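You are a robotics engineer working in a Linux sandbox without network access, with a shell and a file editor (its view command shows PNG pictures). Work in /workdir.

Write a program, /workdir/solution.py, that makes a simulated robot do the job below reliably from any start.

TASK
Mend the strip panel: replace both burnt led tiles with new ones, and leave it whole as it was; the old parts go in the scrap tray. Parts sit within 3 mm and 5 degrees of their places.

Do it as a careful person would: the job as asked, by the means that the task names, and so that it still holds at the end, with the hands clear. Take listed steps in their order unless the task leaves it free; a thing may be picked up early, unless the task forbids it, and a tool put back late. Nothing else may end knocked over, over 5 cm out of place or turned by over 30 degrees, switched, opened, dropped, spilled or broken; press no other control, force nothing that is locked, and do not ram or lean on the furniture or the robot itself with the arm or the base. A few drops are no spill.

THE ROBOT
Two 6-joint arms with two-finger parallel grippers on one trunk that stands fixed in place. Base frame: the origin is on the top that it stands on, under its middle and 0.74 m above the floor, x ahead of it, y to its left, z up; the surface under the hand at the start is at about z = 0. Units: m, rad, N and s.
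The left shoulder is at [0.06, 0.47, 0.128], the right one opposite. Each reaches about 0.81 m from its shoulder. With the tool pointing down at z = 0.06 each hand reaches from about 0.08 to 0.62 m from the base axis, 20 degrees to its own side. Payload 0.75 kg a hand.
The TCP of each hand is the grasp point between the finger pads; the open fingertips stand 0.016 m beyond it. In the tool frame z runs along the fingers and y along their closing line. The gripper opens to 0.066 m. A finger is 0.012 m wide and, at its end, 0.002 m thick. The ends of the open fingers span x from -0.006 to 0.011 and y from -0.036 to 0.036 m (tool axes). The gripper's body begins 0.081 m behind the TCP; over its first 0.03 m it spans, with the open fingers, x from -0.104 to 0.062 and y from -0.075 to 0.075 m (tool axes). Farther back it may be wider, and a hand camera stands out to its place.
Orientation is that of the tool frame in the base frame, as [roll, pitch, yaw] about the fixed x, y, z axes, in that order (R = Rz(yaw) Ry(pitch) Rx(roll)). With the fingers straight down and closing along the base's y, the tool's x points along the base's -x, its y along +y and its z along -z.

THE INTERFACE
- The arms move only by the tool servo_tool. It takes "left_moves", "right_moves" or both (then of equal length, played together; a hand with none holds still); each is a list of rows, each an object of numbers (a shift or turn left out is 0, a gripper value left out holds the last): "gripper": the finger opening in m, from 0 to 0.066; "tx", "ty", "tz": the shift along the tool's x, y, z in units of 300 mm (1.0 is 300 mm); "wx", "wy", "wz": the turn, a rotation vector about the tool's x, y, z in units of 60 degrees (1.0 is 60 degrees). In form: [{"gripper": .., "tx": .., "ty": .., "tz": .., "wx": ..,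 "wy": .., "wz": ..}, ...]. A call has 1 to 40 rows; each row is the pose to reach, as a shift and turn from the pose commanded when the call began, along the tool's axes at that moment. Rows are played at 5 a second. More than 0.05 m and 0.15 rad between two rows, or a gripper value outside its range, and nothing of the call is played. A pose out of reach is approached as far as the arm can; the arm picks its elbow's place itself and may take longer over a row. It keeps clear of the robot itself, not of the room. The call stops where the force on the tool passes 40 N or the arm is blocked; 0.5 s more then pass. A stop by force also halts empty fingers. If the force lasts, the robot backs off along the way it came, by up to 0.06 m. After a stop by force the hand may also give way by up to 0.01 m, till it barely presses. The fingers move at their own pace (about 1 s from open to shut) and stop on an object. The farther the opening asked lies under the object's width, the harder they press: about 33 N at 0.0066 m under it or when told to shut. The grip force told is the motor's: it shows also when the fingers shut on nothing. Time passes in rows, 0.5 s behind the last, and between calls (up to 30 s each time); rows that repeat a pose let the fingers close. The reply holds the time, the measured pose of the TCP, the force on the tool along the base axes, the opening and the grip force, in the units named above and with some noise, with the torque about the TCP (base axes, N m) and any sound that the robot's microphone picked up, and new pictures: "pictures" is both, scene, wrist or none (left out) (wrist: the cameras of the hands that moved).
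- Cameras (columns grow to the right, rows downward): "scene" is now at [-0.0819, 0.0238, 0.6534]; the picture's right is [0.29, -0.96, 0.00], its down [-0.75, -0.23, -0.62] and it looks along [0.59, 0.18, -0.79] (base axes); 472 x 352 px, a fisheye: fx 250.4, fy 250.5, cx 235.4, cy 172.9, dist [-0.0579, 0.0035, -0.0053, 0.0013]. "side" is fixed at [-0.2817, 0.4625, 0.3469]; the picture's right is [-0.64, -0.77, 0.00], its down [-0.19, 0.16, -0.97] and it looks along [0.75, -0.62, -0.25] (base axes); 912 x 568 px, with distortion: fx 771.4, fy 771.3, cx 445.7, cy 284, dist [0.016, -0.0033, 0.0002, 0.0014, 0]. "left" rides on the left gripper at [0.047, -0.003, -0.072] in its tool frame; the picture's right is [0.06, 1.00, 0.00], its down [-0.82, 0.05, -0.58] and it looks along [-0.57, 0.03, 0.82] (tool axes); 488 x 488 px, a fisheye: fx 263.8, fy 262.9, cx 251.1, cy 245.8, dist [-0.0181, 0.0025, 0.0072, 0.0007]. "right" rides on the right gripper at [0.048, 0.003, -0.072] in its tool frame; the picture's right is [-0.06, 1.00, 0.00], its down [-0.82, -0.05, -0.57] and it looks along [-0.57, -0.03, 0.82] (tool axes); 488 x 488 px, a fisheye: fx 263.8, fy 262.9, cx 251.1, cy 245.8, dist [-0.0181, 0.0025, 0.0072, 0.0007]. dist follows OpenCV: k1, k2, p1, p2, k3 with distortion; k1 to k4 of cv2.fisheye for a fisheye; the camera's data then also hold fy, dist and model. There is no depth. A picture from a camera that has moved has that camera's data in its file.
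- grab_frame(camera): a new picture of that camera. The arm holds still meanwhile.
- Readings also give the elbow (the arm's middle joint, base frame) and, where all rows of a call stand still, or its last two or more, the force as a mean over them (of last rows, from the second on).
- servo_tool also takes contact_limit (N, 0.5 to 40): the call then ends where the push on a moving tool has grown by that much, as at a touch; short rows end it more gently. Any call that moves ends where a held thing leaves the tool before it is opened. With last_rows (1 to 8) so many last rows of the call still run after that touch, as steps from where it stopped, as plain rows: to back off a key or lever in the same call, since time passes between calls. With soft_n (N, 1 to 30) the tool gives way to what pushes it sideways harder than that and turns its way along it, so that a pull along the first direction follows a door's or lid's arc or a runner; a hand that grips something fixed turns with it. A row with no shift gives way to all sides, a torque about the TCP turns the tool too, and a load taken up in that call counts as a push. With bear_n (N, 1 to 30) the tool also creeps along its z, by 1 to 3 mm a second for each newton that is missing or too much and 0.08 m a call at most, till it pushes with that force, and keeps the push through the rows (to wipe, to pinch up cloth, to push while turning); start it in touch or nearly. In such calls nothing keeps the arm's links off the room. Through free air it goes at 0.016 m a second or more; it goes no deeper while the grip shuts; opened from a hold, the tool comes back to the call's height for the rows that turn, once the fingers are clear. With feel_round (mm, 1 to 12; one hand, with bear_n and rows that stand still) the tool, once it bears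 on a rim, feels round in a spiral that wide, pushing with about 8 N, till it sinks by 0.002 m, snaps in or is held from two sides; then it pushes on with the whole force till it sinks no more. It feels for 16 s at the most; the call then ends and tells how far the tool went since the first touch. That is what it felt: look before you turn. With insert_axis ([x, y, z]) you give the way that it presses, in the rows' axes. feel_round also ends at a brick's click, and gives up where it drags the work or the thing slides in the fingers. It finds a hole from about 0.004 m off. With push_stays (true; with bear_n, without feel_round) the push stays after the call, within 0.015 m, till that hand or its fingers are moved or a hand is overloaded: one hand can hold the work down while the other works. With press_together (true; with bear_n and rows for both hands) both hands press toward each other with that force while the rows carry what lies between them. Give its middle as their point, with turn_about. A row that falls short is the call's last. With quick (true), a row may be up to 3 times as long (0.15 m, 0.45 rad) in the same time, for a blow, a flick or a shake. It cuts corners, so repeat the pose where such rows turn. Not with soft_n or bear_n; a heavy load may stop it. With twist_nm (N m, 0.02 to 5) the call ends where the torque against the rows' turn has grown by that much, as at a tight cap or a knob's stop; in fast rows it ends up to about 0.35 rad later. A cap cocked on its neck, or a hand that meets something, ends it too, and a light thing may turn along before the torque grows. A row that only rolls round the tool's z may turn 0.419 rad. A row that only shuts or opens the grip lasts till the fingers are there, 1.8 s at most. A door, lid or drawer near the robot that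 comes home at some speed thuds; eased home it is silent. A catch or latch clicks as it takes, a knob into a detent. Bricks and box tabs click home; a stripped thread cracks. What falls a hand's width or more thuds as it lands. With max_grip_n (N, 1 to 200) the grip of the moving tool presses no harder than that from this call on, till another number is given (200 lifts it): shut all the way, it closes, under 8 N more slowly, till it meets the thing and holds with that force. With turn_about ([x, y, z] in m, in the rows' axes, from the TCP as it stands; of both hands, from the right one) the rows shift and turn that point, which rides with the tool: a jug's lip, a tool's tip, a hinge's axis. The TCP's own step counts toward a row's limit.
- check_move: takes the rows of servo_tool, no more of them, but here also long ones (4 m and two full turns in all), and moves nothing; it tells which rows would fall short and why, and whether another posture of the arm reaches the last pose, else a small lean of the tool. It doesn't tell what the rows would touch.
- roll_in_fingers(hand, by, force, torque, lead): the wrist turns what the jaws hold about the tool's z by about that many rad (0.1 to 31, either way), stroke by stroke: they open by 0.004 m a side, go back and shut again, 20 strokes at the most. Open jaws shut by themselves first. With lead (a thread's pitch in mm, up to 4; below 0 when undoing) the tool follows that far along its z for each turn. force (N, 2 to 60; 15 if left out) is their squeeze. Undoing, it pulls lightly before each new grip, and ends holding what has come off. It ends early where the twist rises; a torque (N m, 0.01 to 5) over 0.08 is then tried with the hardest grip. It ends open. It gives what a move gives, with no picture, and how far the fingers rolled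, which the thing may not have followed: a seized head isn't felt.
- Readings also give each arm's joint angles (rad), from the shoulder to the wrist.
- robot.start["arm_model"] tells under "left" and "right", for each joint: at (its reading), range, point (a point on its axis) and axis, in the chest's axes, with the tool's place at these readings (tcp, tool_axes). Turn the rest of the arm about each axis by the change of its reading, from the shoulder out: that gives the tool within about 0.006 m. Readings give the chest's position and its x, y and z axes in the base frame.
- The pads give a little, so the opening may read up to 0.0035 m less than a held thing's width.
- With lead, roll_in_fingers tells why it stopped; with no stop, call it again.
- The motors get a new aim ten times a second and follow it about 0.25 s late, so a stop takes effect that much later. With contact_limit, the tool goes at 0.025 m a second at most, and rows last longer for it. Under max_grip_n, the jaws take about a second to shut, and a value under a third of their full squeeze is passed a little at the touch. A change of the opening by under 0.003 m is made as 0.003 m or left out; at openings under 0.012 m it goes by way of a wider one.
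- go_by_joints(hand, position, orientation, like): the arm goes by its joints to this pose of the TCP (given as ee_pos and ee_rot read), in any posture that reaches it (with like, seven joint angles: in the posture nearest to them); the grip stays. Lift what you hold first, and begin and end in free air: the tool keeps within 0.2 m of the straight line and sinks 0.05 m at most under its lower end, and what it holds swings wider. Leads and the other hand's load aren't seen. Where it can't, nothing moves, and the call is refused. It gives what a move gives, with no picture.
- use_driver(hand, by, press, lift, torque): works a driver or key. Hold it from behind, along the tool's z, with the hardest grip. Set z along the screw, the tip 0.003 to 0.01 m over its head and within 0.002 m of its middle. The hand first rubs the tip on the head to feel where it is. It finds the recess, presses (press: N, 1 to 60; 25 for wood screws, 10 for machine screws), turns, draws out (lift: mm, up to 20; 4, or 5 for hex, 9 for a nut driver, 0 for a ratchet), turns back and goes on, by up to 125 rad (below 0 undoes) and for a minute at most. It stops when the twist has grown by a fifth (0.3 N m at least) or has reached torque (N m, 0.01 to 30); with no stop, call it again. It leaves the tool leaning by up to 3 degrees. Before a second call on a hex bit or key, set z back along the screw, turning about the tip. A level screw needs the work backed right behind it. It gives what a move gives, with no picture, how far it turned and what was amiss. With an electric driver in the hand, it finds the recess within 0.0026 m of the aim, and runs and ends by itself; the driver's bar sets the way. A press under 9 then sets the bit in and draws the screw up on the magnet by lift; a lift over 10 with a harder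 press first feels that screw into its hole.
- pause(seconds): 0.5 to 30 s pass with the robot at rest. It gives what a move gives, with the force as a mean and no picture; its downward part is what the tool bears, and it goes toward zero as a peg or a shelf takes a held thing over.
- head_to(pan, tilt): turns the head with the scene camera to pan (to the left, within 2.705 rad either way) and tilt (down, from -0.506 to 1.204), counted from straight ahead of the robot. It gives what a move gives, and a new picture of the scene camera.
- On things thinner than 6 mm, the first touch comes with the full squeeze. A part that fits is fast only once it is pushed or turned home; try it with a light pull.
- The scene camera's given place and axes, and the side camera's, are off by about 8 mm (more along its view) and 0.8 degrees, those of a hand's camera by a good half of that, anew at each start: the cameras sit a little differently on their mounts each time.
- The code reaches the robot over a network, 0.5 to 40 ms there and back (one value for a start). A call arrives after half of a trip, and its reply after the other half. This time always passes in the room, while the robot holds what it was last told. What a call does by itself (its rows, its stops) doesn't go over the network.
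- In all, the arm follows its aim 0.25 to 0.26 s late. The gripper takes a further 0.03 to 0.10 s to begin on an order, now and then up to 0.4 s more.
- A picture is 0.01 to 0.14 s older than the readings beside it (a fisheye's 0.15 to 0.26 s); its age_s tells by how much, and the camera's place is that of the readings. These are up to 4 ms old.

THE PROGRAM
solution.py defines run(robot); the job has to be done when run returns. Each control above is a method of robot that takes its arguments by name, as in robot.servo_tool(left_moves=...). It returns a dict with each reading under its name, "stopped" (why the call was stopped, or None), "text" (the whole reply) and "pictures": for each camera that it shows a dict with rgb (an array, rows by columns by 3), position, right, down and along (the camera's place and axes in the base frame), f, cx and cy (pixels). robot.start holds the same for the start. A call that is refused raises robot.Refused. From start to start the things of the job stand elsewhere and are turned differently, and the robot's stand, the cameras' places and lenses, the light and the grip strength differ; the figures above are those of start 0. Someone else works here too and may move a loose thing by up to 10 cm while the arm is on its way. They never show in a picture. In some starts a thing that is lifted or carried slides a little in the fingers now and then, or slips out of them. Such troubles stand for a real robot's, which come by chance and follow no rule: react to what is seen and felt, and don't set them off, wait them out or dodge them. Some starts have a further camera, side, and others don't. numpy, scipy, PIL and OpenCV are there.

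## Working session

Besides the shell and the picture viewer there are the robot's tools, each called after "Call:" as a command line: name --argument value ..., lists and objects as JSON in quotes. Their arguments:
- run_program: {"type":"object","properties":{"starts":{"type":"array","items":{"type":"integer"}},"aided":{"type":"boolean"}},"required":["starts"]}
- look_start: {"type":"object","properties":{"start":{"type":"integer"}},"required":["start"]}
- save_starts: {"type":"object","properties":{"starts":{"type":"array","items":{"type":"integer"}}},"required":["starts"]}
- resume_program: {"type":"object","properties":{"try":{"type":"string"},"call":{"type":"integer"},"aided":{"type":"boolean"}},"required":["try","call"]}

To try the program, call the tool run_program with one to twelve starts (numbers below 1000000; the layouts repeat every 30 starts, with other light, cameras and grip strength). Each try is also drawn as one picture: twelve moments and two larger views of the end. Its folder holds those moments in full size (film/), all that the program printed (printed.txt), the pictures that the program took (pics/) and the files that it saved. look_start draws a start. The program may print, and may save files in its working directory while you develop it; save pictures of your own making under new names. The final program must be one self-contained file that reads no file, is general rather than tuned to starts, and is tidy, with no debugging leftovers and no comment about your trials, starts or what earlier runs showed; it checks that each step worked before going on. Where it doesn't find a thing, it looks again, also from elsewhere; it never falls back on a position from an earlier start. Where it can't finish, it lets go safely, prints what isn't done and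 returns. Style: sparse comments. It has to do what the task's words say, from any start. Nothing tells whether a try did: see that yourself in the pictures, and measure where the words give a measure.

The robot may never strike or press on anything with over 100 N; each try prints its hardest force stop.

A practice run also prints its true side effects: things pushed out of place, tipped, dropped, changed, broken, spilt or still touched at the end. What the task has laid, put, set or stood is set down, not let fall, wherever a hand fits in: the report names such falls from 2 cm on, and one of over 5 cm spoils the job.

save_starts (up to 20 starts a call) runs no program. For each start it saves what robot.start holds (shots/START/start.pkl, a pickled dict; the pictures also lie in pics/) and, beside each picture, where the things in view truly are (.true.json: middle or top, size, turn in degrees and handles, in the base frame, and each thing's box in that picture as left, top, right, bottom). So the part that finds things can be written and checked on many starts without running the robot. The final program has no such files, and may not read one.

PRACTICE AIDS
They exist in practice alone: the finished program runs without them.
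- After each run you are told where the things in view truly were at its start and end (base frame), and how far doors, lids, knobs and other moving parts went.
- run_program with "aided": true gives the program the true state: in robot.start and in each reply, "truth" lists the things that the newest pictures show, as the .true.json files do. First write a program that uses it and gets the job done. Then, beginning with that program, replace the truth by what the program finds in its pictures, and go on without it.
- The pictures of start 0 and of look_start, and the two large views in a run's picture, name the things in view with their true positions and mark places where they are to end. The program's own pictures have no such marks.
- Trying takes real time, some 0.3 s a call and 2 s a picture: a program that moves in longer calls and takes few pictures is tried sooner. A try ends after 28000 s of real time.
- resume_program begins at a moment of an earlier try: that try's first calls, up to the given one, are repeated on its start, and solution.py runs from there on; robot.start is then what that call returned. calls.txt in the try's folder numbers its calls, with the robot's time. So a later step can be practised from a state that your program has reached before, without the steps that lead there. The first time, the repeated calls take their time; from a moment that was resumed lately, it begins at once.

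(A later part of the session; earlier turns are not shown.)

View /workdir/tmp/m_scene.png

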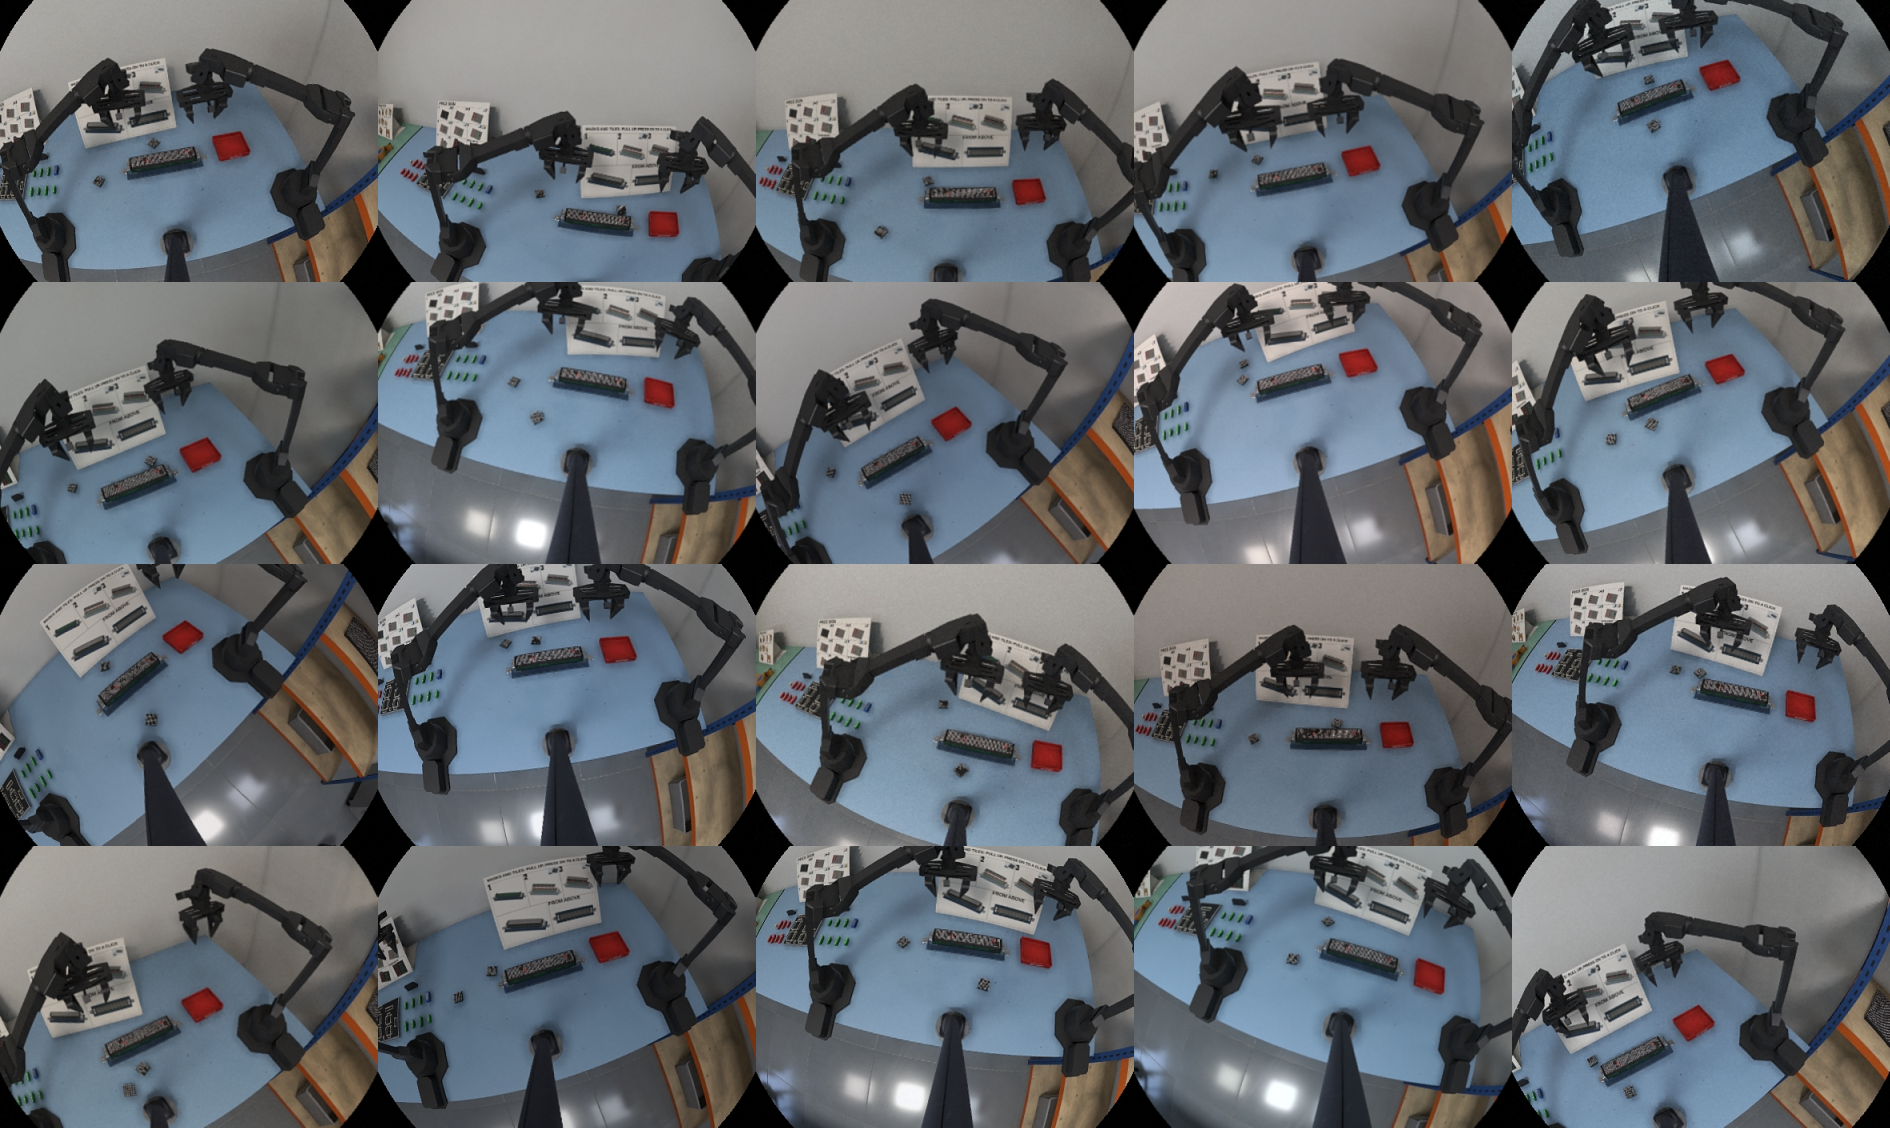

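View /workdir/tmp/m_left.png

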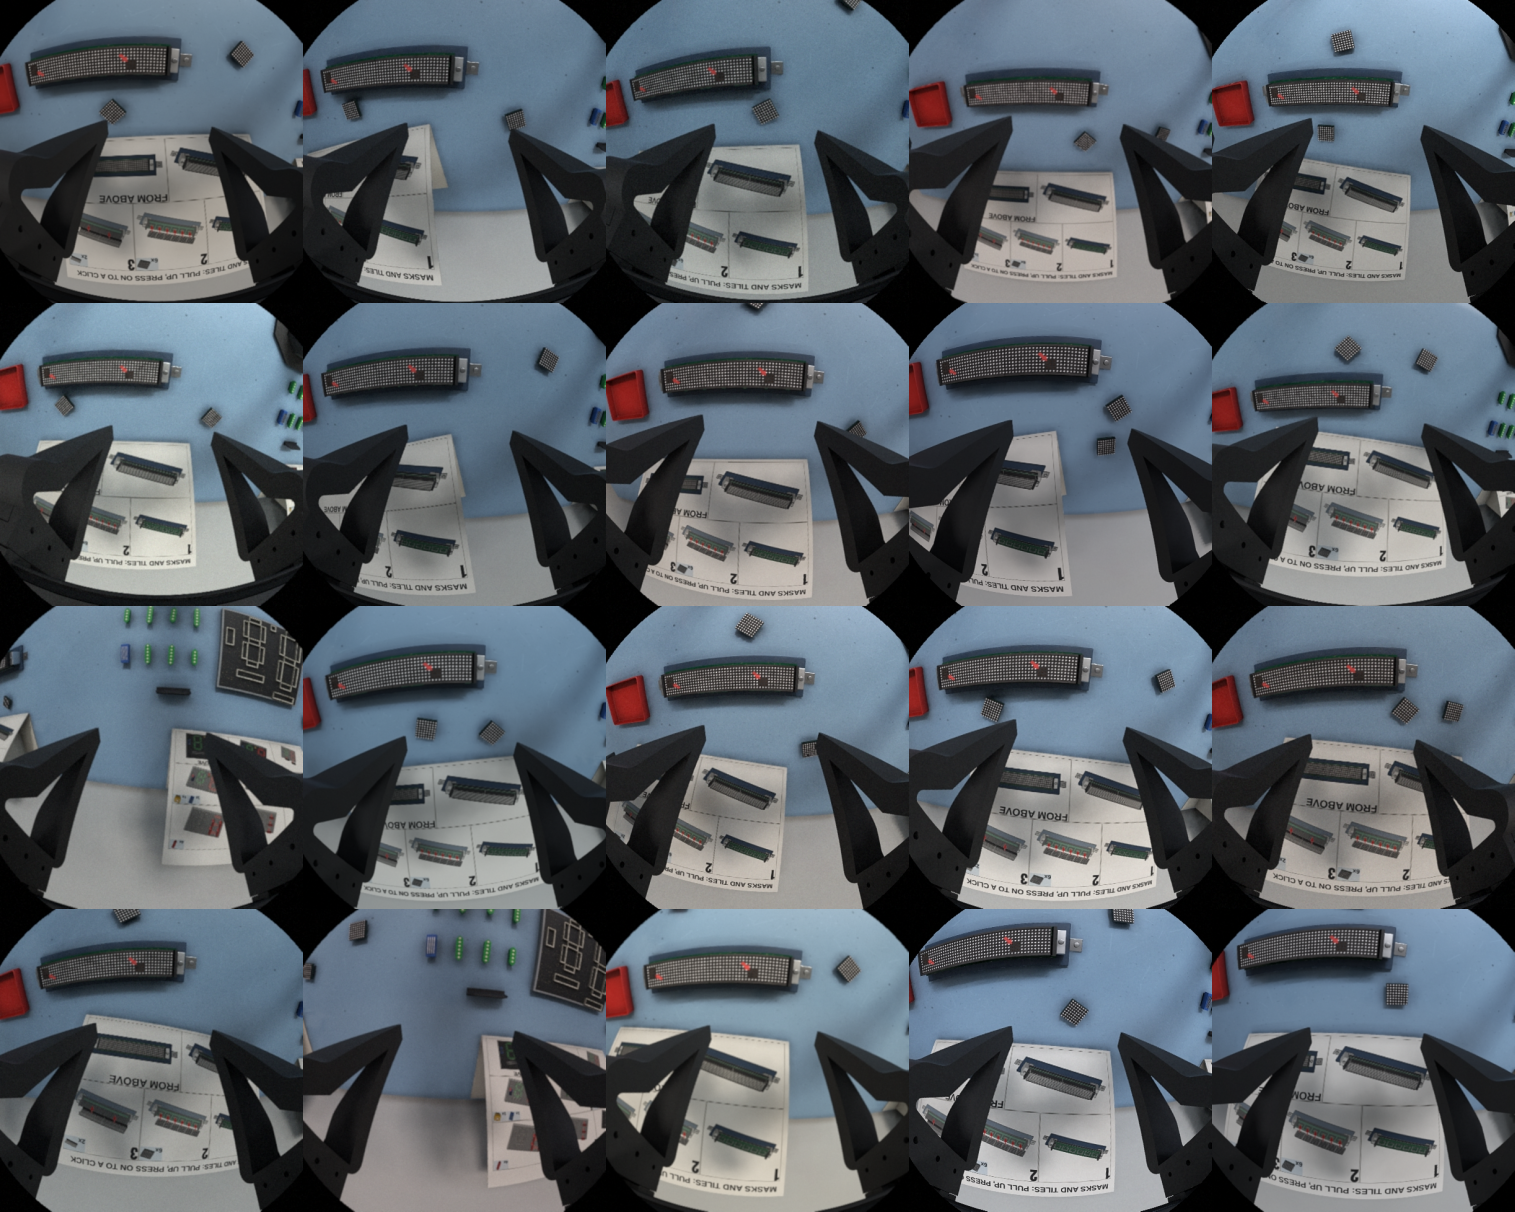

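```bash
cd /workdir; mkdir -p dev; cat > dev/base0.py <<'E'
import numpy as np, cv2, pickle
from scipy.spatial.transform import Rotation as Rot
np.set_printoptions(precision=4, suppress=True, linewidth=200)

def Rdown(yaw, lean=0.0):
    # tool x points along heading yaw
    x=np.array([np.cos(yaw),np.sin(yaw),0]); z=np.array([0,0,-1.]); y=np.cross(z,x)
    return np.c_[x,y,z]@Rot.from_rotvec([0,lean,0]).as_matrix()

class Arm:
    def __init__(s, robot, side):
        s.r=robot; s.side=side; s.take(robot.start); s.cp=s.p.copy(); s.cR=s.R.copy(); s.log=[]
    def take(s,d):
        s.d=d
        s.p=np.array(d[s.side+'_ee_pos']); s.R=Rot.from_euler('xyz',d[s.side+'_ee_rot']).as_matrix()
        s.F=np.array(d[s.side+'_ft_force']); s.w=d[s.side+'_width']; s.q=np.array(d[s.side+'_joint angles'])
    def rows(s,dp,dR,step=0.03,astep=0.14,hold=1,g=None):
        t=s.cR.T@dp; w=Rot.from_matrix(s.cR.T@dR@s.cR).as_rotvec()
        n=max(1,int(np.ceil(max(np.linalg.norm(t)/step,np.linalg.norm(w)/astep))))
        rows=[]
        for i in list(range(1,n+1))+[n]*hold:
            a=i/n
            r=dict(zip(('tx','ty','tz'),map(float,t*a/0.3))); r.update(zip(('wx','wy','wz'),map(float,w*a/(np.pi/3))))
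            if g is not None: r['gripper']=g
            rows.append(r)
        return rows
    def by(s,dp,dR=np.eye(3),step=0.03,hold=1,g=None,pic=False,show=True,**kw):
        dp=np.array(dp,float)
        if pic: kw['pictures']=pic if isinstance(pic,str) else 'wrist'
        d=s.r.servo_tool(**{s.side+'_moves':s.rows(dp,dR,step,hold=hold,g=g)},**kw)
        s.cp=s.cp+dp; s.cR=dR@s.cR; s.take(d)
        if show: s.show()
        return d
    def show(s,tag=''):
        d=s.d
        print(tag,s.side,'t',d['time_s'],'cmd',s.cp,'p',s.p,'err mm',np.round((s.p-s.cp)*1e3,1),'rerr',np.round(np.degrees(Rot.from_matrix(s.R@s.cR.T).as_rotvec()),2),'F',s.F,'w',s.w,d['stopped'] or '')
    def to(s,p,R=None,**kw):
        return s.by(np.array(p)-s.cp, np.eye(3) if R is None else R@s.cR.T, **kw)
E
cat > dev/e1.py <<'E'
def run(robot):
    L=Arm(robot,'left'); A=Arm(robot,'right')
    print([k for k in robot.start])
    L.to([0.25,0.3,0.25])
    d=A.to([0.31,-0.068,0.16],Rdown(-np.pi/2),pic='both')
    print(d['text']); print(d.keys())
    for z in (0.12,0.09,0.075):
        A.to([0.31,-0.068,z],pic=True)
    for ax in range(3):
        for sg in (1,-1):
            for i in range(8):
                v=np.zeros(3); v[ax]=0.001*sg
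                A.by(v)
    A.to([0.31,-0.068,0.16],pic=True)
    A.to([0.31,-0.068,0.16],Rdown(np.pi))
    A.to([0.31,-0.068,0.16],Rdown(np.pi/2),pic=True)
    print(A.q)
    for z in (0.12,0.09,0.075):
        A.to([0.31,-0.068,z],pic=True)
    A.to([0.31,-0.068,0.12],pic=True,g=0.04,hold=6)
    A.to([0.31,-0.068,0.12],pic=True,g=0.0,hold=6)
    A.to([0.31,0.048,0.10],Rdown(np.pi/2,np.radians(15)),pic='both',g=0.066,hold=6)
    print(A.d['text'])
E
cat dev/base0.py dev/e1.py > solution.py
```

```text
(no output)
```

Call:
run_program --starts '[0]' --aided true

```text
start 0: the program ran to its end; ended at 70 s after 62 calls; force stops 0; side effects: none; picture: runs/003_start0/film.png
truly, at the start (base frame, m): led tile middle [0.31, 0.086, 0.044], turned -90.0 degrees; led tile middle [0.439, -0.013, 0.008], turned -6.0 degrees; led tile middle [0.31, 0.009, 0.044], turned -90.0 degrees; led tile middle [0.31, -0.029, 0.044], turned -90.0 degrees; led tile middle [0.31, -0.068, 0.044], turned -90.0 degrees; led tile middle [0.158, 0.007, 0.008], turned -18.0 degrees; louvred mask middle [0.31, 0.048, 0.046], turned -90.0 degrees; louvred mask middle [0.31, -0.068, 0.046], turned -90.0 degrees; burnt led tile middle [0.31, 0.048, 0.044], turned -90.0 degrees; burnt led tile middle [0.31, -0.106, 0.044], turned -90.0 degrees; scrap tray inside top [0.33, -0.285, 0.004], turned -90.0 degrees; scrap tray middle [0.33, -0.285, 0.013], turned -90.0 degrees; leaflet middle [0.623, 0.054, 0.133], turned -85.0 degrees; blue driver middle [0.36, 0.475, 0.01], turned -89.0 degrees; short green bar middle [0.265, 0.475, 0.009], turned -2.0 degrees
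truly, at the end (base frame, m): led tile middle [0.31, 0.086, 0.044], turned -90.0 degrees; led tile middle [0.439, -0.013, 0.008], turned -6.0 degrees; led tile middle [0.31, 0.009, 0.044], turned -90.0 degrees; led tile middle [0.31, -0.029, 0.044], turned -90.0 degrees; led tile middle [0.31, -0.068, 0.044], turned -90.0 degrees; led tile middle [0.158, 0.007, 0.008], turned -18.0 degrees; louvred mask middle [0.31, 0.048, 0.046], turned -90.0 degrees; louvred mask middle [0.31, -0.068, 0.046], turned -90.0 degrees; burnt led tile middle [0.31, 0.048, 0.044], turned -90.0 degrees; burnt led tile middle [0.31, -0.106, 0.044], turned -90.0 degrees; scrap tray inside top [0.33, -0.285, 0.004], turned -90.0 degrees; short green bar middle [0.265, 0.475, 0.009], turned -2.0 degrees; leaflet middle [0.623, 0.054, 0.133], turned -85.0 degrees; blue driver middle [0.36, 0.475, 0.01], turned -89.0 degrees; long green bar middle [0.265, 0.525, 0.009], turned -94.0 degrees; scrap tray middle [0.33, -0.285, 0.013], turned -90.0 degrees
 t 51.0 cmd [ 0.31  -0.068  0.076] p [ 0.3106 -0.0675  0.0735] err mm [ 0.6  0.5 -2.5] rerr [-0.52 -0.03  0.1 ] F [ 0.6  2.1 -1.1] w 0.066 
 right t 51.9 cmd [ 0.31  -0.068  0.075] p [ 0.3108 -0.0672  0.0735] err mm [ 0.8  0.8 -1.5] rerr [-0.52 -0.09  0.1 ] F [0.6 1.5 0. ] w 0.066 
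 right t 53.2 cmd [ 0.31  -0.068  0.16 ] p [ 0.3092 -0.0691  0.149 ] err mm [ -0.8  -1.1 -11. ] rerr [-1.49  0.61 -0.02] F [ 0.6 -0.1 -2.1] w 0.066 
 right t 56.4 cmd [ 0.31  -0.068  0.16 ] p [ 0.31   -0.0682  0.1511] err mm [ 0.  -0.2 -8.9] rerr [-1.24  0.28  0.5 ] F [ 1.6  2.6 -0.2] w 0.066 
 right t 59.5 cmd [ 0.31  -0.068  0.16 ] p [ 0.3099 -0.0682  0.152 ] err mm [-0.1 -0.2 -8. ] rerr [-1.09  0.37  0.7 ] F [-0.5 -0.7 -1.4] w 0.066 
[ 1.018  0.426  0.     1.229 -0.003  1.506  2.576]
 right t 60.6 cmd [ 0.31  -0.068  0.12 ] p [ 0.3106 -0.0667  0.1227] err mm [0.6 1.3 2.7] rerr [ 0.12 -0.43  0.58] F [1.4 1.9 1.2] w 0.066 
 right t 61.5 cmd [ 0.31  -0.068  0.09 ] p [ 0.311  -0.0664  0.0954] err mm [1.  1.6 5.4] rerr [ 0.4  -0.49  0.41] F [0.4 0.6 0.9] w 0.066 
 right t 62.6 cmd [ 0.31  -0.068  0.075] p [ 0.3106 -0.0673  0.0796] err mm [0.6 0.7 4.6] rerr [ 0.29 -0.49  0.41] F [-0.2 -0.2  0.2] w 0.066 
 right t 64.7 cmd [ 0.31  -0.068  0.12 ] p [ 0.309  -0.0699  0.1102] err mm [-1.  -1.9 -9.8] rerr [-1.38  0.6   0.29] F [ 0.5 -0.2 -2.7] w 0.0401 
 right t 67.2 cmd [ 0.31  -0.068  0.12 ] p [ 0.3093 -0.0697  0.112 ] err mm [-0.7 -1.7 -8. ] rerr [-1.38  0.49  0.29] F [-0.4 -1.5 -1.7] w 0.0 
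 right t 69.8 cmd [0.31  0.048 0.1  ] p [0.3113 0.0442 0.1003] err mm [ 1.3 -3.8  0.3] rerr [-0.62 -0.48 -0.11] F [-2.8 -5.5 -1.1] w 0.0655 
time_s: 69.8
left_ee_pos: [0.2485, 0.3017, 0.2503]
left_ee_rot: [3.134, -0.01, 3.136]
left_ft_force: [-0.2, 0.5, 0.0]
left_mean force: [-0.09, -0.25, 0.01]
left_ft_torque: [0.0, -0.02, 0.03]
left_width: 0.066
left_gripper_force: 0.0
left_joint angles: [0.728, -0.342, 0.0, 1.848, 0.002, 1.648, 0.721]
left_elbow: [0.027, 0.499, 0.4309]
right_ee_pos: [0.3113, 0.0442, 0.1003]
right_ee_rot: [3.133, -0.251, 1.571]
right_ft_force: [-2.8, -5.5, -1.1]
right_mean force: [-2.9, -5.96, -0.61]
right_ft_torque: [-0.04, -0.01, 0.09]
right_width: 0.0655
right_gripper_force: 0.1
right_joint angles: [1.077, 0.653, 0.0, 1.04, 0.119, 1.223, 2.62]
right_elbow: [0.1689, -0.2679, 0.33]
right joints allow a turn about the tool's z of: [0.349, -5.585]
chest position: [0.0, 0.0001, 0.1281]
chest axes: [[1.0, 0.0, 0.0], [0.0, 1.0, 0.0], [0.0, 0.0, 1.0]]
head pan, tilt: [0.297, 0.906]
```

```bash
cd /workdir; ls runs/003_start0 runs/003_start0/pics; head -85 runs/003_start0/printed.txt | cut -c1-200; head -5 runs/003_start0/calls.txt | cut -c1-200
```

```text
runs/003_start0:
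calls.txt
film
film.png
pics
printed.txt
solution.py

runs/003_start0/pics:
000_left.json
000_left.png
000_right.json
000_right.png
000_scene.json
000_scene.png
000_side.json
000_side.png
002_right.json
002_right.png
002_scene.json
002_scene.png
003_right.json
003_right.png
004_right.json
004_right.png
005_right.json
005_right.png
062_right.json
062_right.png
065_right.json
065_right.png
066_right.json
066_right.png
067_right.json
067_right.png
069_right.json
069_right.png
070_right.json
070_right.png
071_right.json
071_right.png
073_right.json
073_right.png
073_scene.json
073_scene.png
['stopped', 'text', 'time_s', 'left_ee_pos', 'left_ee_rot', 'left_ft_force', 'left_ft_torque', 'left_width', 'left_gripper_force', 'left_joint angles', 'left_elbow', 'right_ee_pos', 'right_ee_rot', 'r
 left t 2.4 cmd [0.25 0.3  0.25] p [0.2495 0.2991 0.2511] err mm [-0.5 -0.9  1.1] rerr [-0.75 -0.4   0.07] F [ 1.9 -2.7  1.9] w 0.066 
 right t 5.5 cmd [ 0.31  -0.068  0.16 ] p [ 0.3121 -0.0713  0.1602] err mm [ 2.1 -3.3  0.2] rerr [-0.17 -0.09 -0.81] F [-3.1 -4.6 -2. ] w 0.066 
time_s: 5.5
left_ee_pos: [0.2495, 0.2998, 0.2505]
left_ee_rot: [3.135, -0.009, 3.135]
left_ft_force: [1.8, -2.0, 1.3]
left_ft_torque: [0.02, -0.1, 0.04]
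left_width: 0.066
left_gripper_force: 0.1
left_joint angles: [0.731, -0.335, 0.0, 1.841, 0.002, 1.646, 0.724]
left_elbow: [0.028, 0.4981, 0.4308]
right_ee_pos: [0.3121, -0.0713, 0.1602]
right_ee_rot: [-3.14, -0.003, -1.585]
right_ft_force: [-3.1, -4.6, -2.0]
right_ft_torque: [0.02, -0.01, -0.07]
right_width: 0.066
right_gripper_force: 0.0
right_joint angles: [1.009, 0.405, 0.0, 1.232, -0.003, 1.506, -0.548]
right_elbow: [0.1519, -0.3239, 0.3799]
right joints allow a turn about the tool's z of: [3.491, -2.443]
chest position: [0.0, 0.0001, 0.1281]
chest axes: [[1.0, 0.0, 0.0], [0.0, 1.0, 0.0], [0.0, 0.0, 1.0]]
head pan, tilt: [0.297, 0.906]
dict_keys(['stopped', 'text', 'time_s', 'left_ee_pos', 'left_ee_rot', 'left_ft_force', 'left_ft_torque', 'left_width', 'left_gripper_force', 'left_joint angles', 'left_elbow', 'right_ee_pos', 'right_e
 right t 6.6 cmd [ 0.31  -0.068  0.12 ] p [ 0.3136 -0.0694  0.1244] err mm [ 3.6 -1.4  4.4] rerr [ 0.23 -0.49 -0.41] F [0.7 0.8 2.3] w 0.066 
 right t 7.5 cmd [ 0.31  -0.068  0.09 ] p [ 0.3141 -0.0685  0.0947] err mm [ 4.1 -0.5  4.7] rerr [ 0.28 -0.61 -0.41] F [0.2 0.5 1.9] w 0.066 
 right t 8.4 cmd [ 0.31  -0.068  0.075] p [ 0.3142 -0.0683  0.08  ] err mm [ 4.2 -0.3  5. ] rerr [ 0.28 -0.61 -0.41] F [-0.3 -0.2  2. ] w 0.066 
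 right t 9.3 cmd [ 0.311 -0.068  0.075] p [ 0.3141 -0.0683  0.0798] err mm [ 3.1 -0.3  4.8] rerr [ 0.29 -0.49 -0.3 ] F [ 0.8 -0.5  1.6] w 0.066 
 right t 10.2 cmd [ 0.312 -0.068  0.075] p [ 0.3141 -0.0685  0.079 ] err mm [ 2.1 -0.5  4. ] rerr [ 0.23 -0.49 -0.18] F [-0.8 -1.   0.4] w 0.066 
 right t 11.1 cmd [ 0.313 -0.068  0.075] p [ 0.3141 -0.0685  0.078 ] err mm [ 1.1 -0.5  3. ] rerr [ 0.11 -0.38 -0.18] F [-1.7 -2.3  1. ] w 0.066 
 right t 12.1 cmd [ 0.314 -0.068  0.075] p [ 0.3137 -0.0688  0.077 ] err mm [-0.3 -0.8  2. ] rerr [-0.   -0.32 -0.13] F [-2.3 -2.9  0.3] w 0.066 
 right t 12.9 cmd [ 0.315 -0.068  0.075] p [ 0.3139 -0.0686  0.0756] err mm [-1.1 -0.6  0.6] rerr [-0.29 -0.21  0.1 ] F [-3.3 -3.9 -0.4] w 0.066 
 right t 13.9 cmd [ 0.316 -0.068  0.075] p [ 0.3143 -0.0681  0.0752] err mm [-1.7 -0.1  0.2] rerr [-0.29 -0.21  0.1 ] F [-3.2 -4.8 -0.5] w 0.066 
 right t 14.8 cmd [ 0.317 -0.068  0.075] p [ 0.3149 -0.0681  0.0759] err mm [-2.1 -0.1  0.9] rerr [-0.34 -0.21  0.22] F [-3.4 -4.1 -0.8] w 0.066 
 right t 15.7 cmd [ 0.318 -0.068  0.075] p [ 0.3158 -0.0683  0.0758] err mm [-2.2 -0.3  0.8] rerr [-0.34 -0.21  0.22] F [-2.5 -3.9 -0.2] w 0.066 
 right t 16.6 cmd [ 0.317 -0.068  0.075] p [ 0.316  -0.0682  0.0756] err mm [-1.  -0.2  0.6] rerr [-0.34 -0.21  0.22] F [-0.9 -1.8  0.1] w 0.066 
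 right t 17.5 cmd [ 0.316 -0.068  0.075] p [ 0.316  -0.0681  0.0755] err mm [ 0.  -0.1  0.5] rerr [-0.34 -0.21  0.22] F [-0.5 -0.6  0. ] w 0.066 
 right t 18.4 cmd [ 0.315 -0.068  0.075] p [ 0.316  -0.0681  0.0755] err mm [ 1.  -0.1  0.5] rerr [-0.34 -0.21  0.22] F [-0.5 -0.3  0.4] w 0.066 
 right t 19.3 cmd [ 0.314 -0.068  0.075] p [ 0.3161 -0.0681  0.0754] err mm [ 2.1 -0.1  0.4] rerr [-0.23 -0.21  0.22] F [0.4 0.5 0.8] w 0.066 
 right t 20.2 cmd [ 0.313 -0.068  0.075] p [ 0.316  -0.068   0.0754] err mm [3.  0.  0.4] rerr [-0.23 -0.21  0.22] F [0.9 1.  0. ] w 0.066 
 right t 21.1 cmd [ 0.312 -0.068  0.075] p [ 0.316  -0.0682  0.0749] err mm [ 4.  -0.2 -0.1] rerr [-0.17 -0.21  0.1 ] F [1.5 2.1 0.6] w 0.066 
 right t 22.0 cmd [ 0.311 -0.068  0.075] p [ 0.3157 -0.0687  0.0738] err mm [ 4.7 -0.7 -1.2] rerr [-0.29 -0.21 -0.01] F [3.3 1.6 2.5] w 0.066 
 right t 22.9 cmd [ 0.31  -0.068  0.075] p [ 0.3157 -0.0687  0.0738] err mm [ 5.7 -0.7 -1.2] rerr [-0.17 -0.21 -0.13] F [4.6 3.9 2.5] w 0.0658 
 right t 23.8 cmd [ 0.31  -0.067  0.075] p [ 0.3156 -0.0687  0.0738] err mm [ 5.6 -1.7 -1.2] rerr [-0.17 -0.21 -0.13] F [4.  4.  3.5] w 0.0658 
 right t 24.7 cmd [ 0.31  -0.066  0.075] p [ 0.3156 -0.0688  0.0738] err mm [ 5.6 -2.8 -1.2] rerr [-0.34 -0.21 -0.18] F [ 0.3 -0.4  1.2] w 0.0658 
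 right t 25.6 cmd [ 0.31  -0.065  0.075] p [ 0.3155 -0.0688  0.0739] err mm [ 5.5 -3.8 -1.1] rerr [-0.34 -0.21 -0.18] F [ 0.9 -0.7  0.8] w 0.066 
 right t 26.6 cmd [ 0.31  -0.064  0.075] p [ 0.3125 -0.0671  0.075 ] err mm [ 2.5 -3.1  0. ] rerr [-0.4  -0.21  0.1 ] F [-2.  -5.  -0.8] w 0.066 
 right t 27.4 cmd [ 0.31  -0.063  0.075] p [ 0.3125 -0.067   0.0755] err mm [ 2.5 -4.   0.5] rerr [-0.4  -0.09  0.1 ] F [-2.1 -4.5 -1.8] w 0.066 
 right t 28.4 cmd [ 0.31  -0.062  0.075] p [ 0.313  -0.0658  0.0757] err mm [ 3.  -3.8  0.7] rerr [-0.4  -0.21 -0.01] F [-2.8 -4.3 -1.5] w 0.066 
 right t 29.3 cmd [ 0.31  -0.061  0.075] p [ 0.3129 -0.0648  0.0758] err mm [ 2.9 -3.8  0.8] rerr [-0.4  -0.21 -0.01] F [-1.9 -4.   0.5] w 0.066 
 right t 30.2 cmd [ 0.31  -0.06   0.075] p [ 0.3126 -0.0638  0.0761] err mm [ 2.6 -3.8  1.1] rerr [-0.29 -0.21 -0.01] F [-2.8 -5.5 -0.1] w 0.066 
 right t 31.1 cmd [ 0.31  -0.061  0.075] p [ 0.3126 -0.0636  0.0762] err mm [ 2.6 -2.6  1.2] rerr [-0.29 -0.21 -0.01] F [-1.6 -3.1 -0.8] w 0.066 
 right t 32.0 cmd [ 0.31  -0.062  0.075] p [ 0.3128 -0.0633  0.0762] err mm [ 2.8 -1.3  1.2] rerr [-0.23 -0.21 -0.01] F [ 0.4 -1.6  0.4] w 0.066 
 right t 32.9 cmd [ 0.31  -0.063  0.075] p [ 0.3131 -0.0629  0.0761] err mm [3.1 0.1 1.1] rerr [-0.11 -0.32 -0.01] F [0.7 1.8 0.9] w 0.066 
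 right t 33.8 cmd [ 0.31  -0.064  0.075] p [ 0.3121 -0.0641  0.0737] err mm [ 2.1 -0.1 -1.3] rerr [-0.29 -0.21 -0.01] F [1.7 3.  0.8] w 0.066 
 right t 34.7 cmd [ 0.31  -0.065  0.075] p [ 0.3121 -0.0642  0.0734] err mm [ 2.1  0.8 -1.6] rerr [-0.29 -0.21 -0.01] F [2.2 2.3 0.1] w 0.066 
 right t 35.6 cmd [ 0.31  -0.066  0.075] p [ 0.3114 -0.0655  0.0715] err mm [ 1.4  0.5 -3.5] rerr [-0.57  0.03 -0.01] F [1.9 4.  0.7] w 0.066 
 right t 36.5 cmd [ 0.31  -0.067  0.075] p [ 0.3114 -0.0655  0.0715] err mm [ 1.4  1.5 -3.5] rerr [-0.57  0.03 -0.01] F [ 2.3  4.3 -0.1] w 0.066 
 right t 37.4 cmd [ 0.31  -0.068  0.075] p [ 0.3106 -0.0666  0.0697] err mm [ 0.6  1.4 -5.3] rerr [-0.69  0.09 -0.01] F [ 1.9  3.9 -0.1] w 0.066 
 right t 38.3 cmd [ 0.31  -0.068  0.076] p [ 0.3104 -0.0669  0.0697] err mm [ 0.4  1.1 -6.3] rerr [-0.69  0.09 -0.01] F [ 1.4  3.4 -0.9] w 0.066 
 right t 39.2 cmd [ 0.31  -0.068  0.077] p [ 0.3103 -0.0672  0.0699] err mm [ 0.3  0.8 -7.1] rerr [-0.8   0.09 -0.01] F [ 2.4  5.3 -0.1] w 0.066 
 right t 40.1 cmd [ 0.31  -0.068  0.078] p [ 0.3099 -0.0677  0.07  ] err mm [-0.1  0.3 -8. ] rerr [-0.92  0.21 -0.01] F [ 1.6  5.1 -1.3] w 0.066 
 right t 41.1 cmd [ 0.31  -0.068  0.079] p [ 0.3099 -0.0683  0.0707] err mm [-0.1 -0.3 -8.3] rerr [-0.97  0.21 -0.01] F [ 2.4  3.4 -0.9] w 0.066 
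 right t 42.0 cmd [ 0.31  -0.068  0.08 ] p [ 0.3092 -0.0693  0.0707] err mm [-0.8 -1.3 -9.3] rerr [-1.26  0.38  0.1 ] F [ 0.7  2.  -1.9] w 0.066 
 right t 42.9 cmd [ 0.31  -0.068  0.081] p [ 0.3093 -0.0692  0.071 ] err mm [ -0.7  -1.2 -10. ] rerr [-1.2   0.38  0.1 ] F [ 0.1  1.9 -2.1] w 0.066 
 right t 43.8 cmd [ 0.31  -0.068  0.082] p [ 0.3088 -0.0698  0.0717] err mm [ -1.2  -1.8 -10.3] rerr [-1.38  0.49  0.1 ] F [ 0.4  2.9 -1.8] w 0.066 
 right t 44.7 cmd [ 0.31  -0.068  0.083] p [ 0.3087 -0.0705  0.0722] err mm [ -1.3  -2.5 -10.8] rerr [-1.49  0.61  0.1 ] F [ 0.7  1.2 -3.1] w 0.066 
 right t 45.6 cmd [ 0.31  -0.068  0.082] p [ 0.3091 -0.0697  0.0731] err mm [-0.9 -1.7 -8.9] rerr [-1.32  0.49  0.1 ] F [ 2.1  2.5 -1.2] w 0.066 
 right t 46.5 cmd [ 0.31  -0.068  0.081] p [ 0.3095 -0.0692  0.0733] err mm [-0.5 -1.2 -7.7] rerr [-1.2   0.43  0.1 ] F [ 0.8  2.  -0.7] w 0.066 
 right t 47.4 cmd [ 0.31  -0.068  0.08 ] p [ 0.3095 -0.0689  0.0731] err mm [-0.5 -0.9 -6.9] rerr [-0.97  0.32  0.1 ] F [1.7 2.7 0.4] w 0.066 
 right t 48.3 cmd [ 0.31  -0.068  0.079] p [ 0.3096 -0.0687  0.0732] err mm [-0.4 -0.7 -5.8] rerr [-0.92  0.21  0.1 ] F [ 0.6  1.6 -1.5] w 0.066 
 right t 49.2 cmd [ 0.31  -0.068  0.078] p [ 0.31   -0.068   0.0734] err mm [ 0.   0.  -4.6] rerr [-0.8   0.09  0.1 ] F [2.  2.7 0.1] w 0.066 
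 right t 50.1 cmd [ 0.31  -0.068  0.077] p [ 0.3103 -0.0676  0.0734] err mm [ 0.3  0.4 -3.6] rerr [-0.57  0.09  0.1 ] F [ 1.5  2.1 -0.6] w 0.066 
 right t 51.0 cmd [ 0.31  -0.068  0.076] p [ 0.3106 -0.0675  0.0735] err mm [ 0.6  0.5 -2.5] rerr [-0.52 -0.03  0.1 ] F [ 0.6  2.1 -1.1] w 0.066 
 right t 51.9 cmd [ 0.31  -0.068  0.075] p [ 0.3108 -0.0672  0.0735] err mm [ 0.8  0.8 -1.5] rerr [-0.52 -0.09  0.1 ] F [0.6 1.5 0. ] w 0.066 
 right t 53.2 cmd [ 0.31  -0.068  0.16 ] p [ 0.3092 -0.0691  0.149 ] err mm [ -0.8  -1.1 -11. ] rerr [-1.49  0.61 -0.02] F [ 0.6 -0.1 -2.1] w 0.066 
 right t 56.4 cmd [ 0.31  -0.068  0.16 ] p [ 0.31   -0.0682  0.1511] err mm [ 0.  -0.2 -8.9] rerr [-1.24  0.28  0.5 ] F [ 1.6  2.6 -0.2] w 0.066 
 right t 59.5 cmd [ 0.31  -0.068  0.16 ] p [ 0.3099 -0.0682  0.152 ] err mm [-0.1 -0.2 -8. ] rerr [-1.09  0.37  0.7 ] F [-0.5 -0.7 -1.4] w 0.066 
[ 1.018  0.426  0.     1.229 -0.003  1.506  2.576]
 right t 60.6 cmd [ 0.31  -0.068  0.12 ] p [ 0.3106 -0.0667  0.1227] err mm [0.6 1.3 2.7] rerr [ 0.12 -0.43  0.58] F [1.4 1.9 1.2] w 0.066 
 right t 61.5 cmd [ 0.31  -0.068  0.09 ] p [ 0.311  -0.0664  0.0954] err mm [1.  1.6 5.4] rerr [ 0.4  -0.49  0.41] F [0.4 0.6 0.9] w 0.066 
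 right t 62.6 cmd [ 0.31  -0.068  0.075] p [ 0.3106 -0.0673  0.0796] err mm [0.6 0.7 4.6] rerr [ 0.29 -0.49  0.41] F [-0.2 -0.2  0.2] w 0.066 
 right t 64.7 cmd [ 0.31  -0.068  0.12 ] p [ 0.309  -0.0699  0.1102] err mm [-1.  -1.9 -9.8] rerr [-1.38  0.6   0.29] F [ 0.5 -0.2 -2.7] w 0.0401 
 right t 67.2 cmd [ 0.31  -0.068  0.12 ] p [ 0.3093 -0.0697  0.112 ] err mm [-0.7 -1.7 -8. ] rerr [-1.38  0.49  0.29] F [-0.4 -1.5 -1.7] w 0.0 
1 2.4 s servo_tool
2 5.5 s servo_tool
3 6.6 s servo_tool
4 7.5 s servo_tool
5 8.4 s servo_tool
```

```bash
cd /workdir; cat > dev/mont.py <<'E'
import sys,cv2,numpy as np,glob
# usage: mont.py out cols scale crop(x0,y0,x1,y1|-) files...
out,cols,sc,crop=sys.argv[1],int(sys.argv[2]),float(sys.argv[3]),sys.argv[4]
ims=[]
for f in sys.argv[5:]:
    a=cv2.imread(f)
    if crop!='-':
        x0,y0,x1,y1=map(int,crop.split(',')); a=a[y0:y1,x0:x1]
    a=cv2.resize(a,None,fx=sc,fy=sc,interpolation=cv2.INTER_CUBIC if sc>1 else cv2.INTER_AREA)
    cv2.putText(a,f.split('/')[-1][:-4],(3,14),0,0.45,(0,255,255),1)
    ims.append(a)
h=max(i.shape[0] for i in ims); w=max(i.shape[1] for i in ims)
ims=[cv2.copyMakeBorder(i,0,h-i.shape[0],0,w-i.shape[1],0) for i in ims]
while len(ims)%cols: ims.append(np.zeros_like(ims[0]))
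cv2.imwrite(out,np.vstack([np.hstack(ims[i:i+cols]) for i in range(0,len(ims),cols)]))
E
P=runs/003_start0/pics; python3 dev/mont.py tmp/a.png 3 1.2 - $P/002_right.png $P/004_right.png $P/005_right.png $P/065_right.png $P/071_right.png $P/073_right.png; ls $P | wc -l
```

```text
36
```

View /workdir/tmp/a.png

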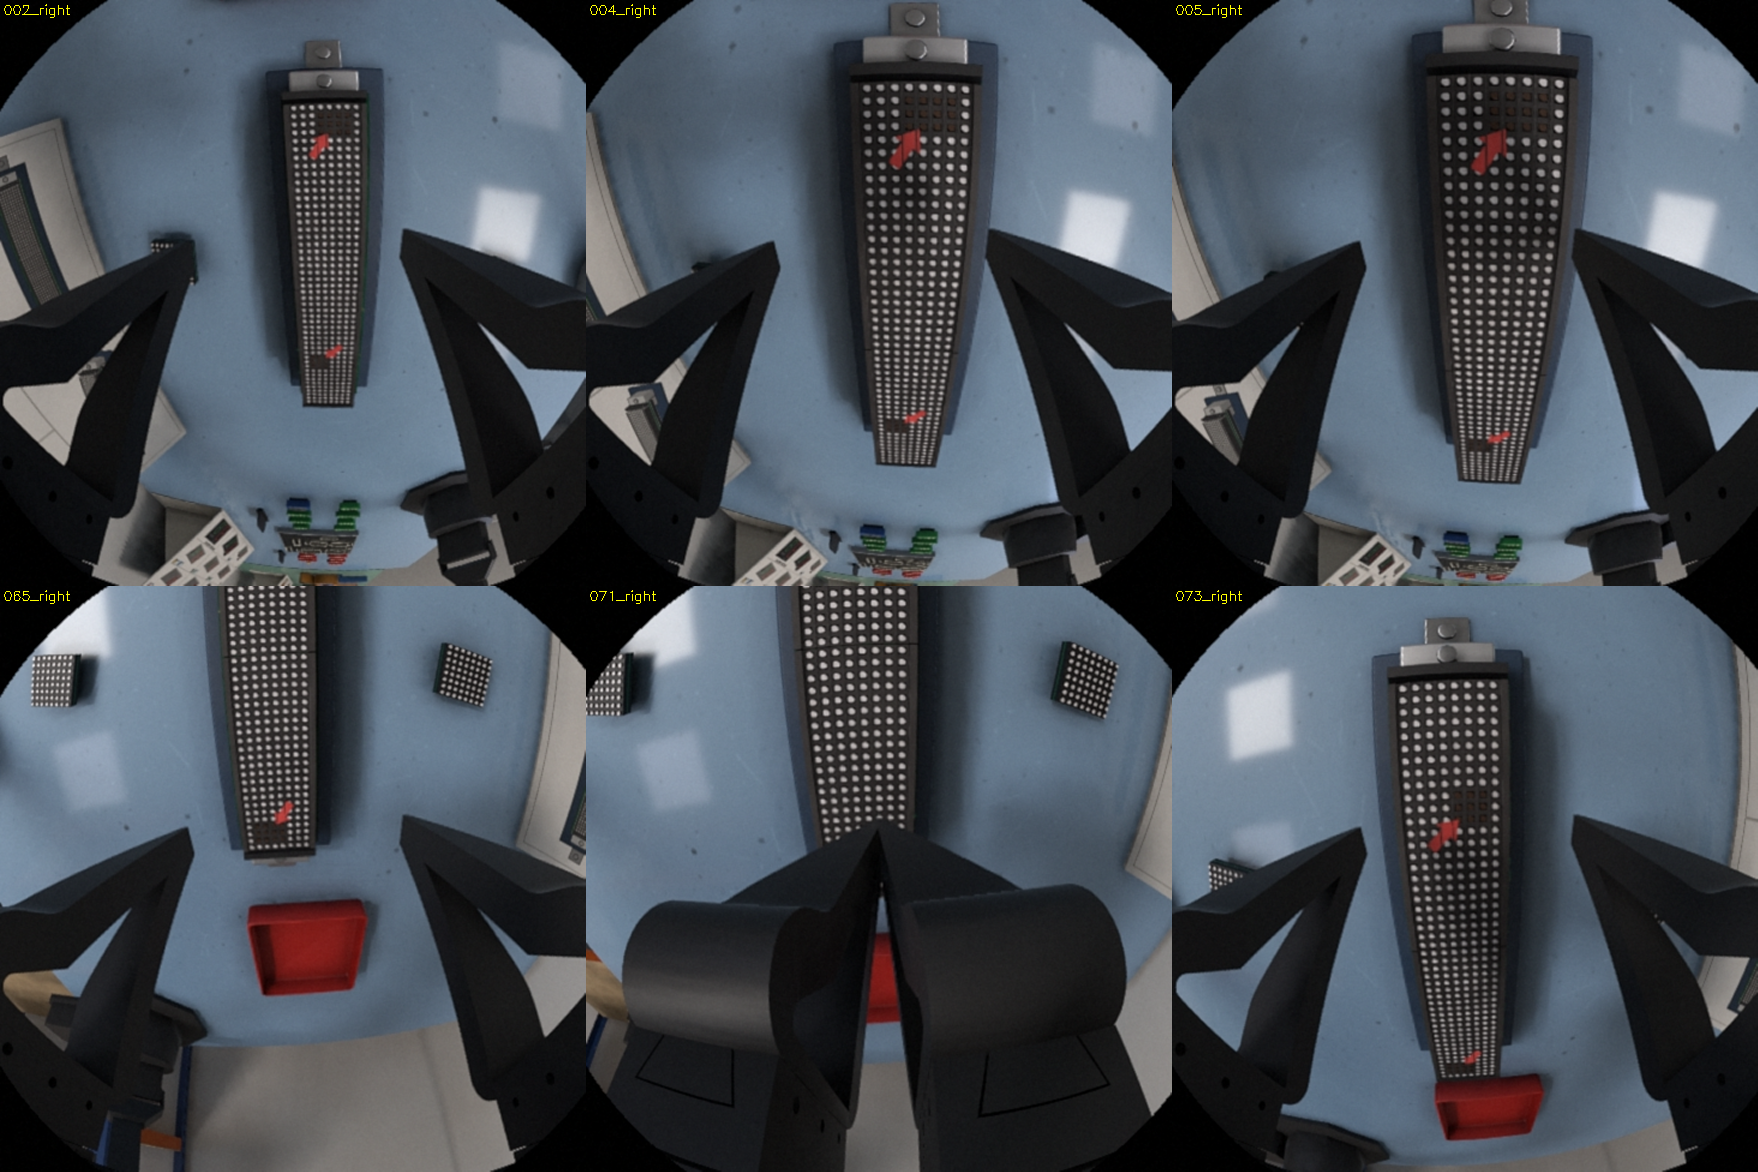

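```bash
cd /workdir; P=runs/003_start0/pics; python3 dev/mont.py tmp/a.png 2 4 170,20,370,270 $P/005_right.png $P/073_right.png
```

```text
(no output)
```

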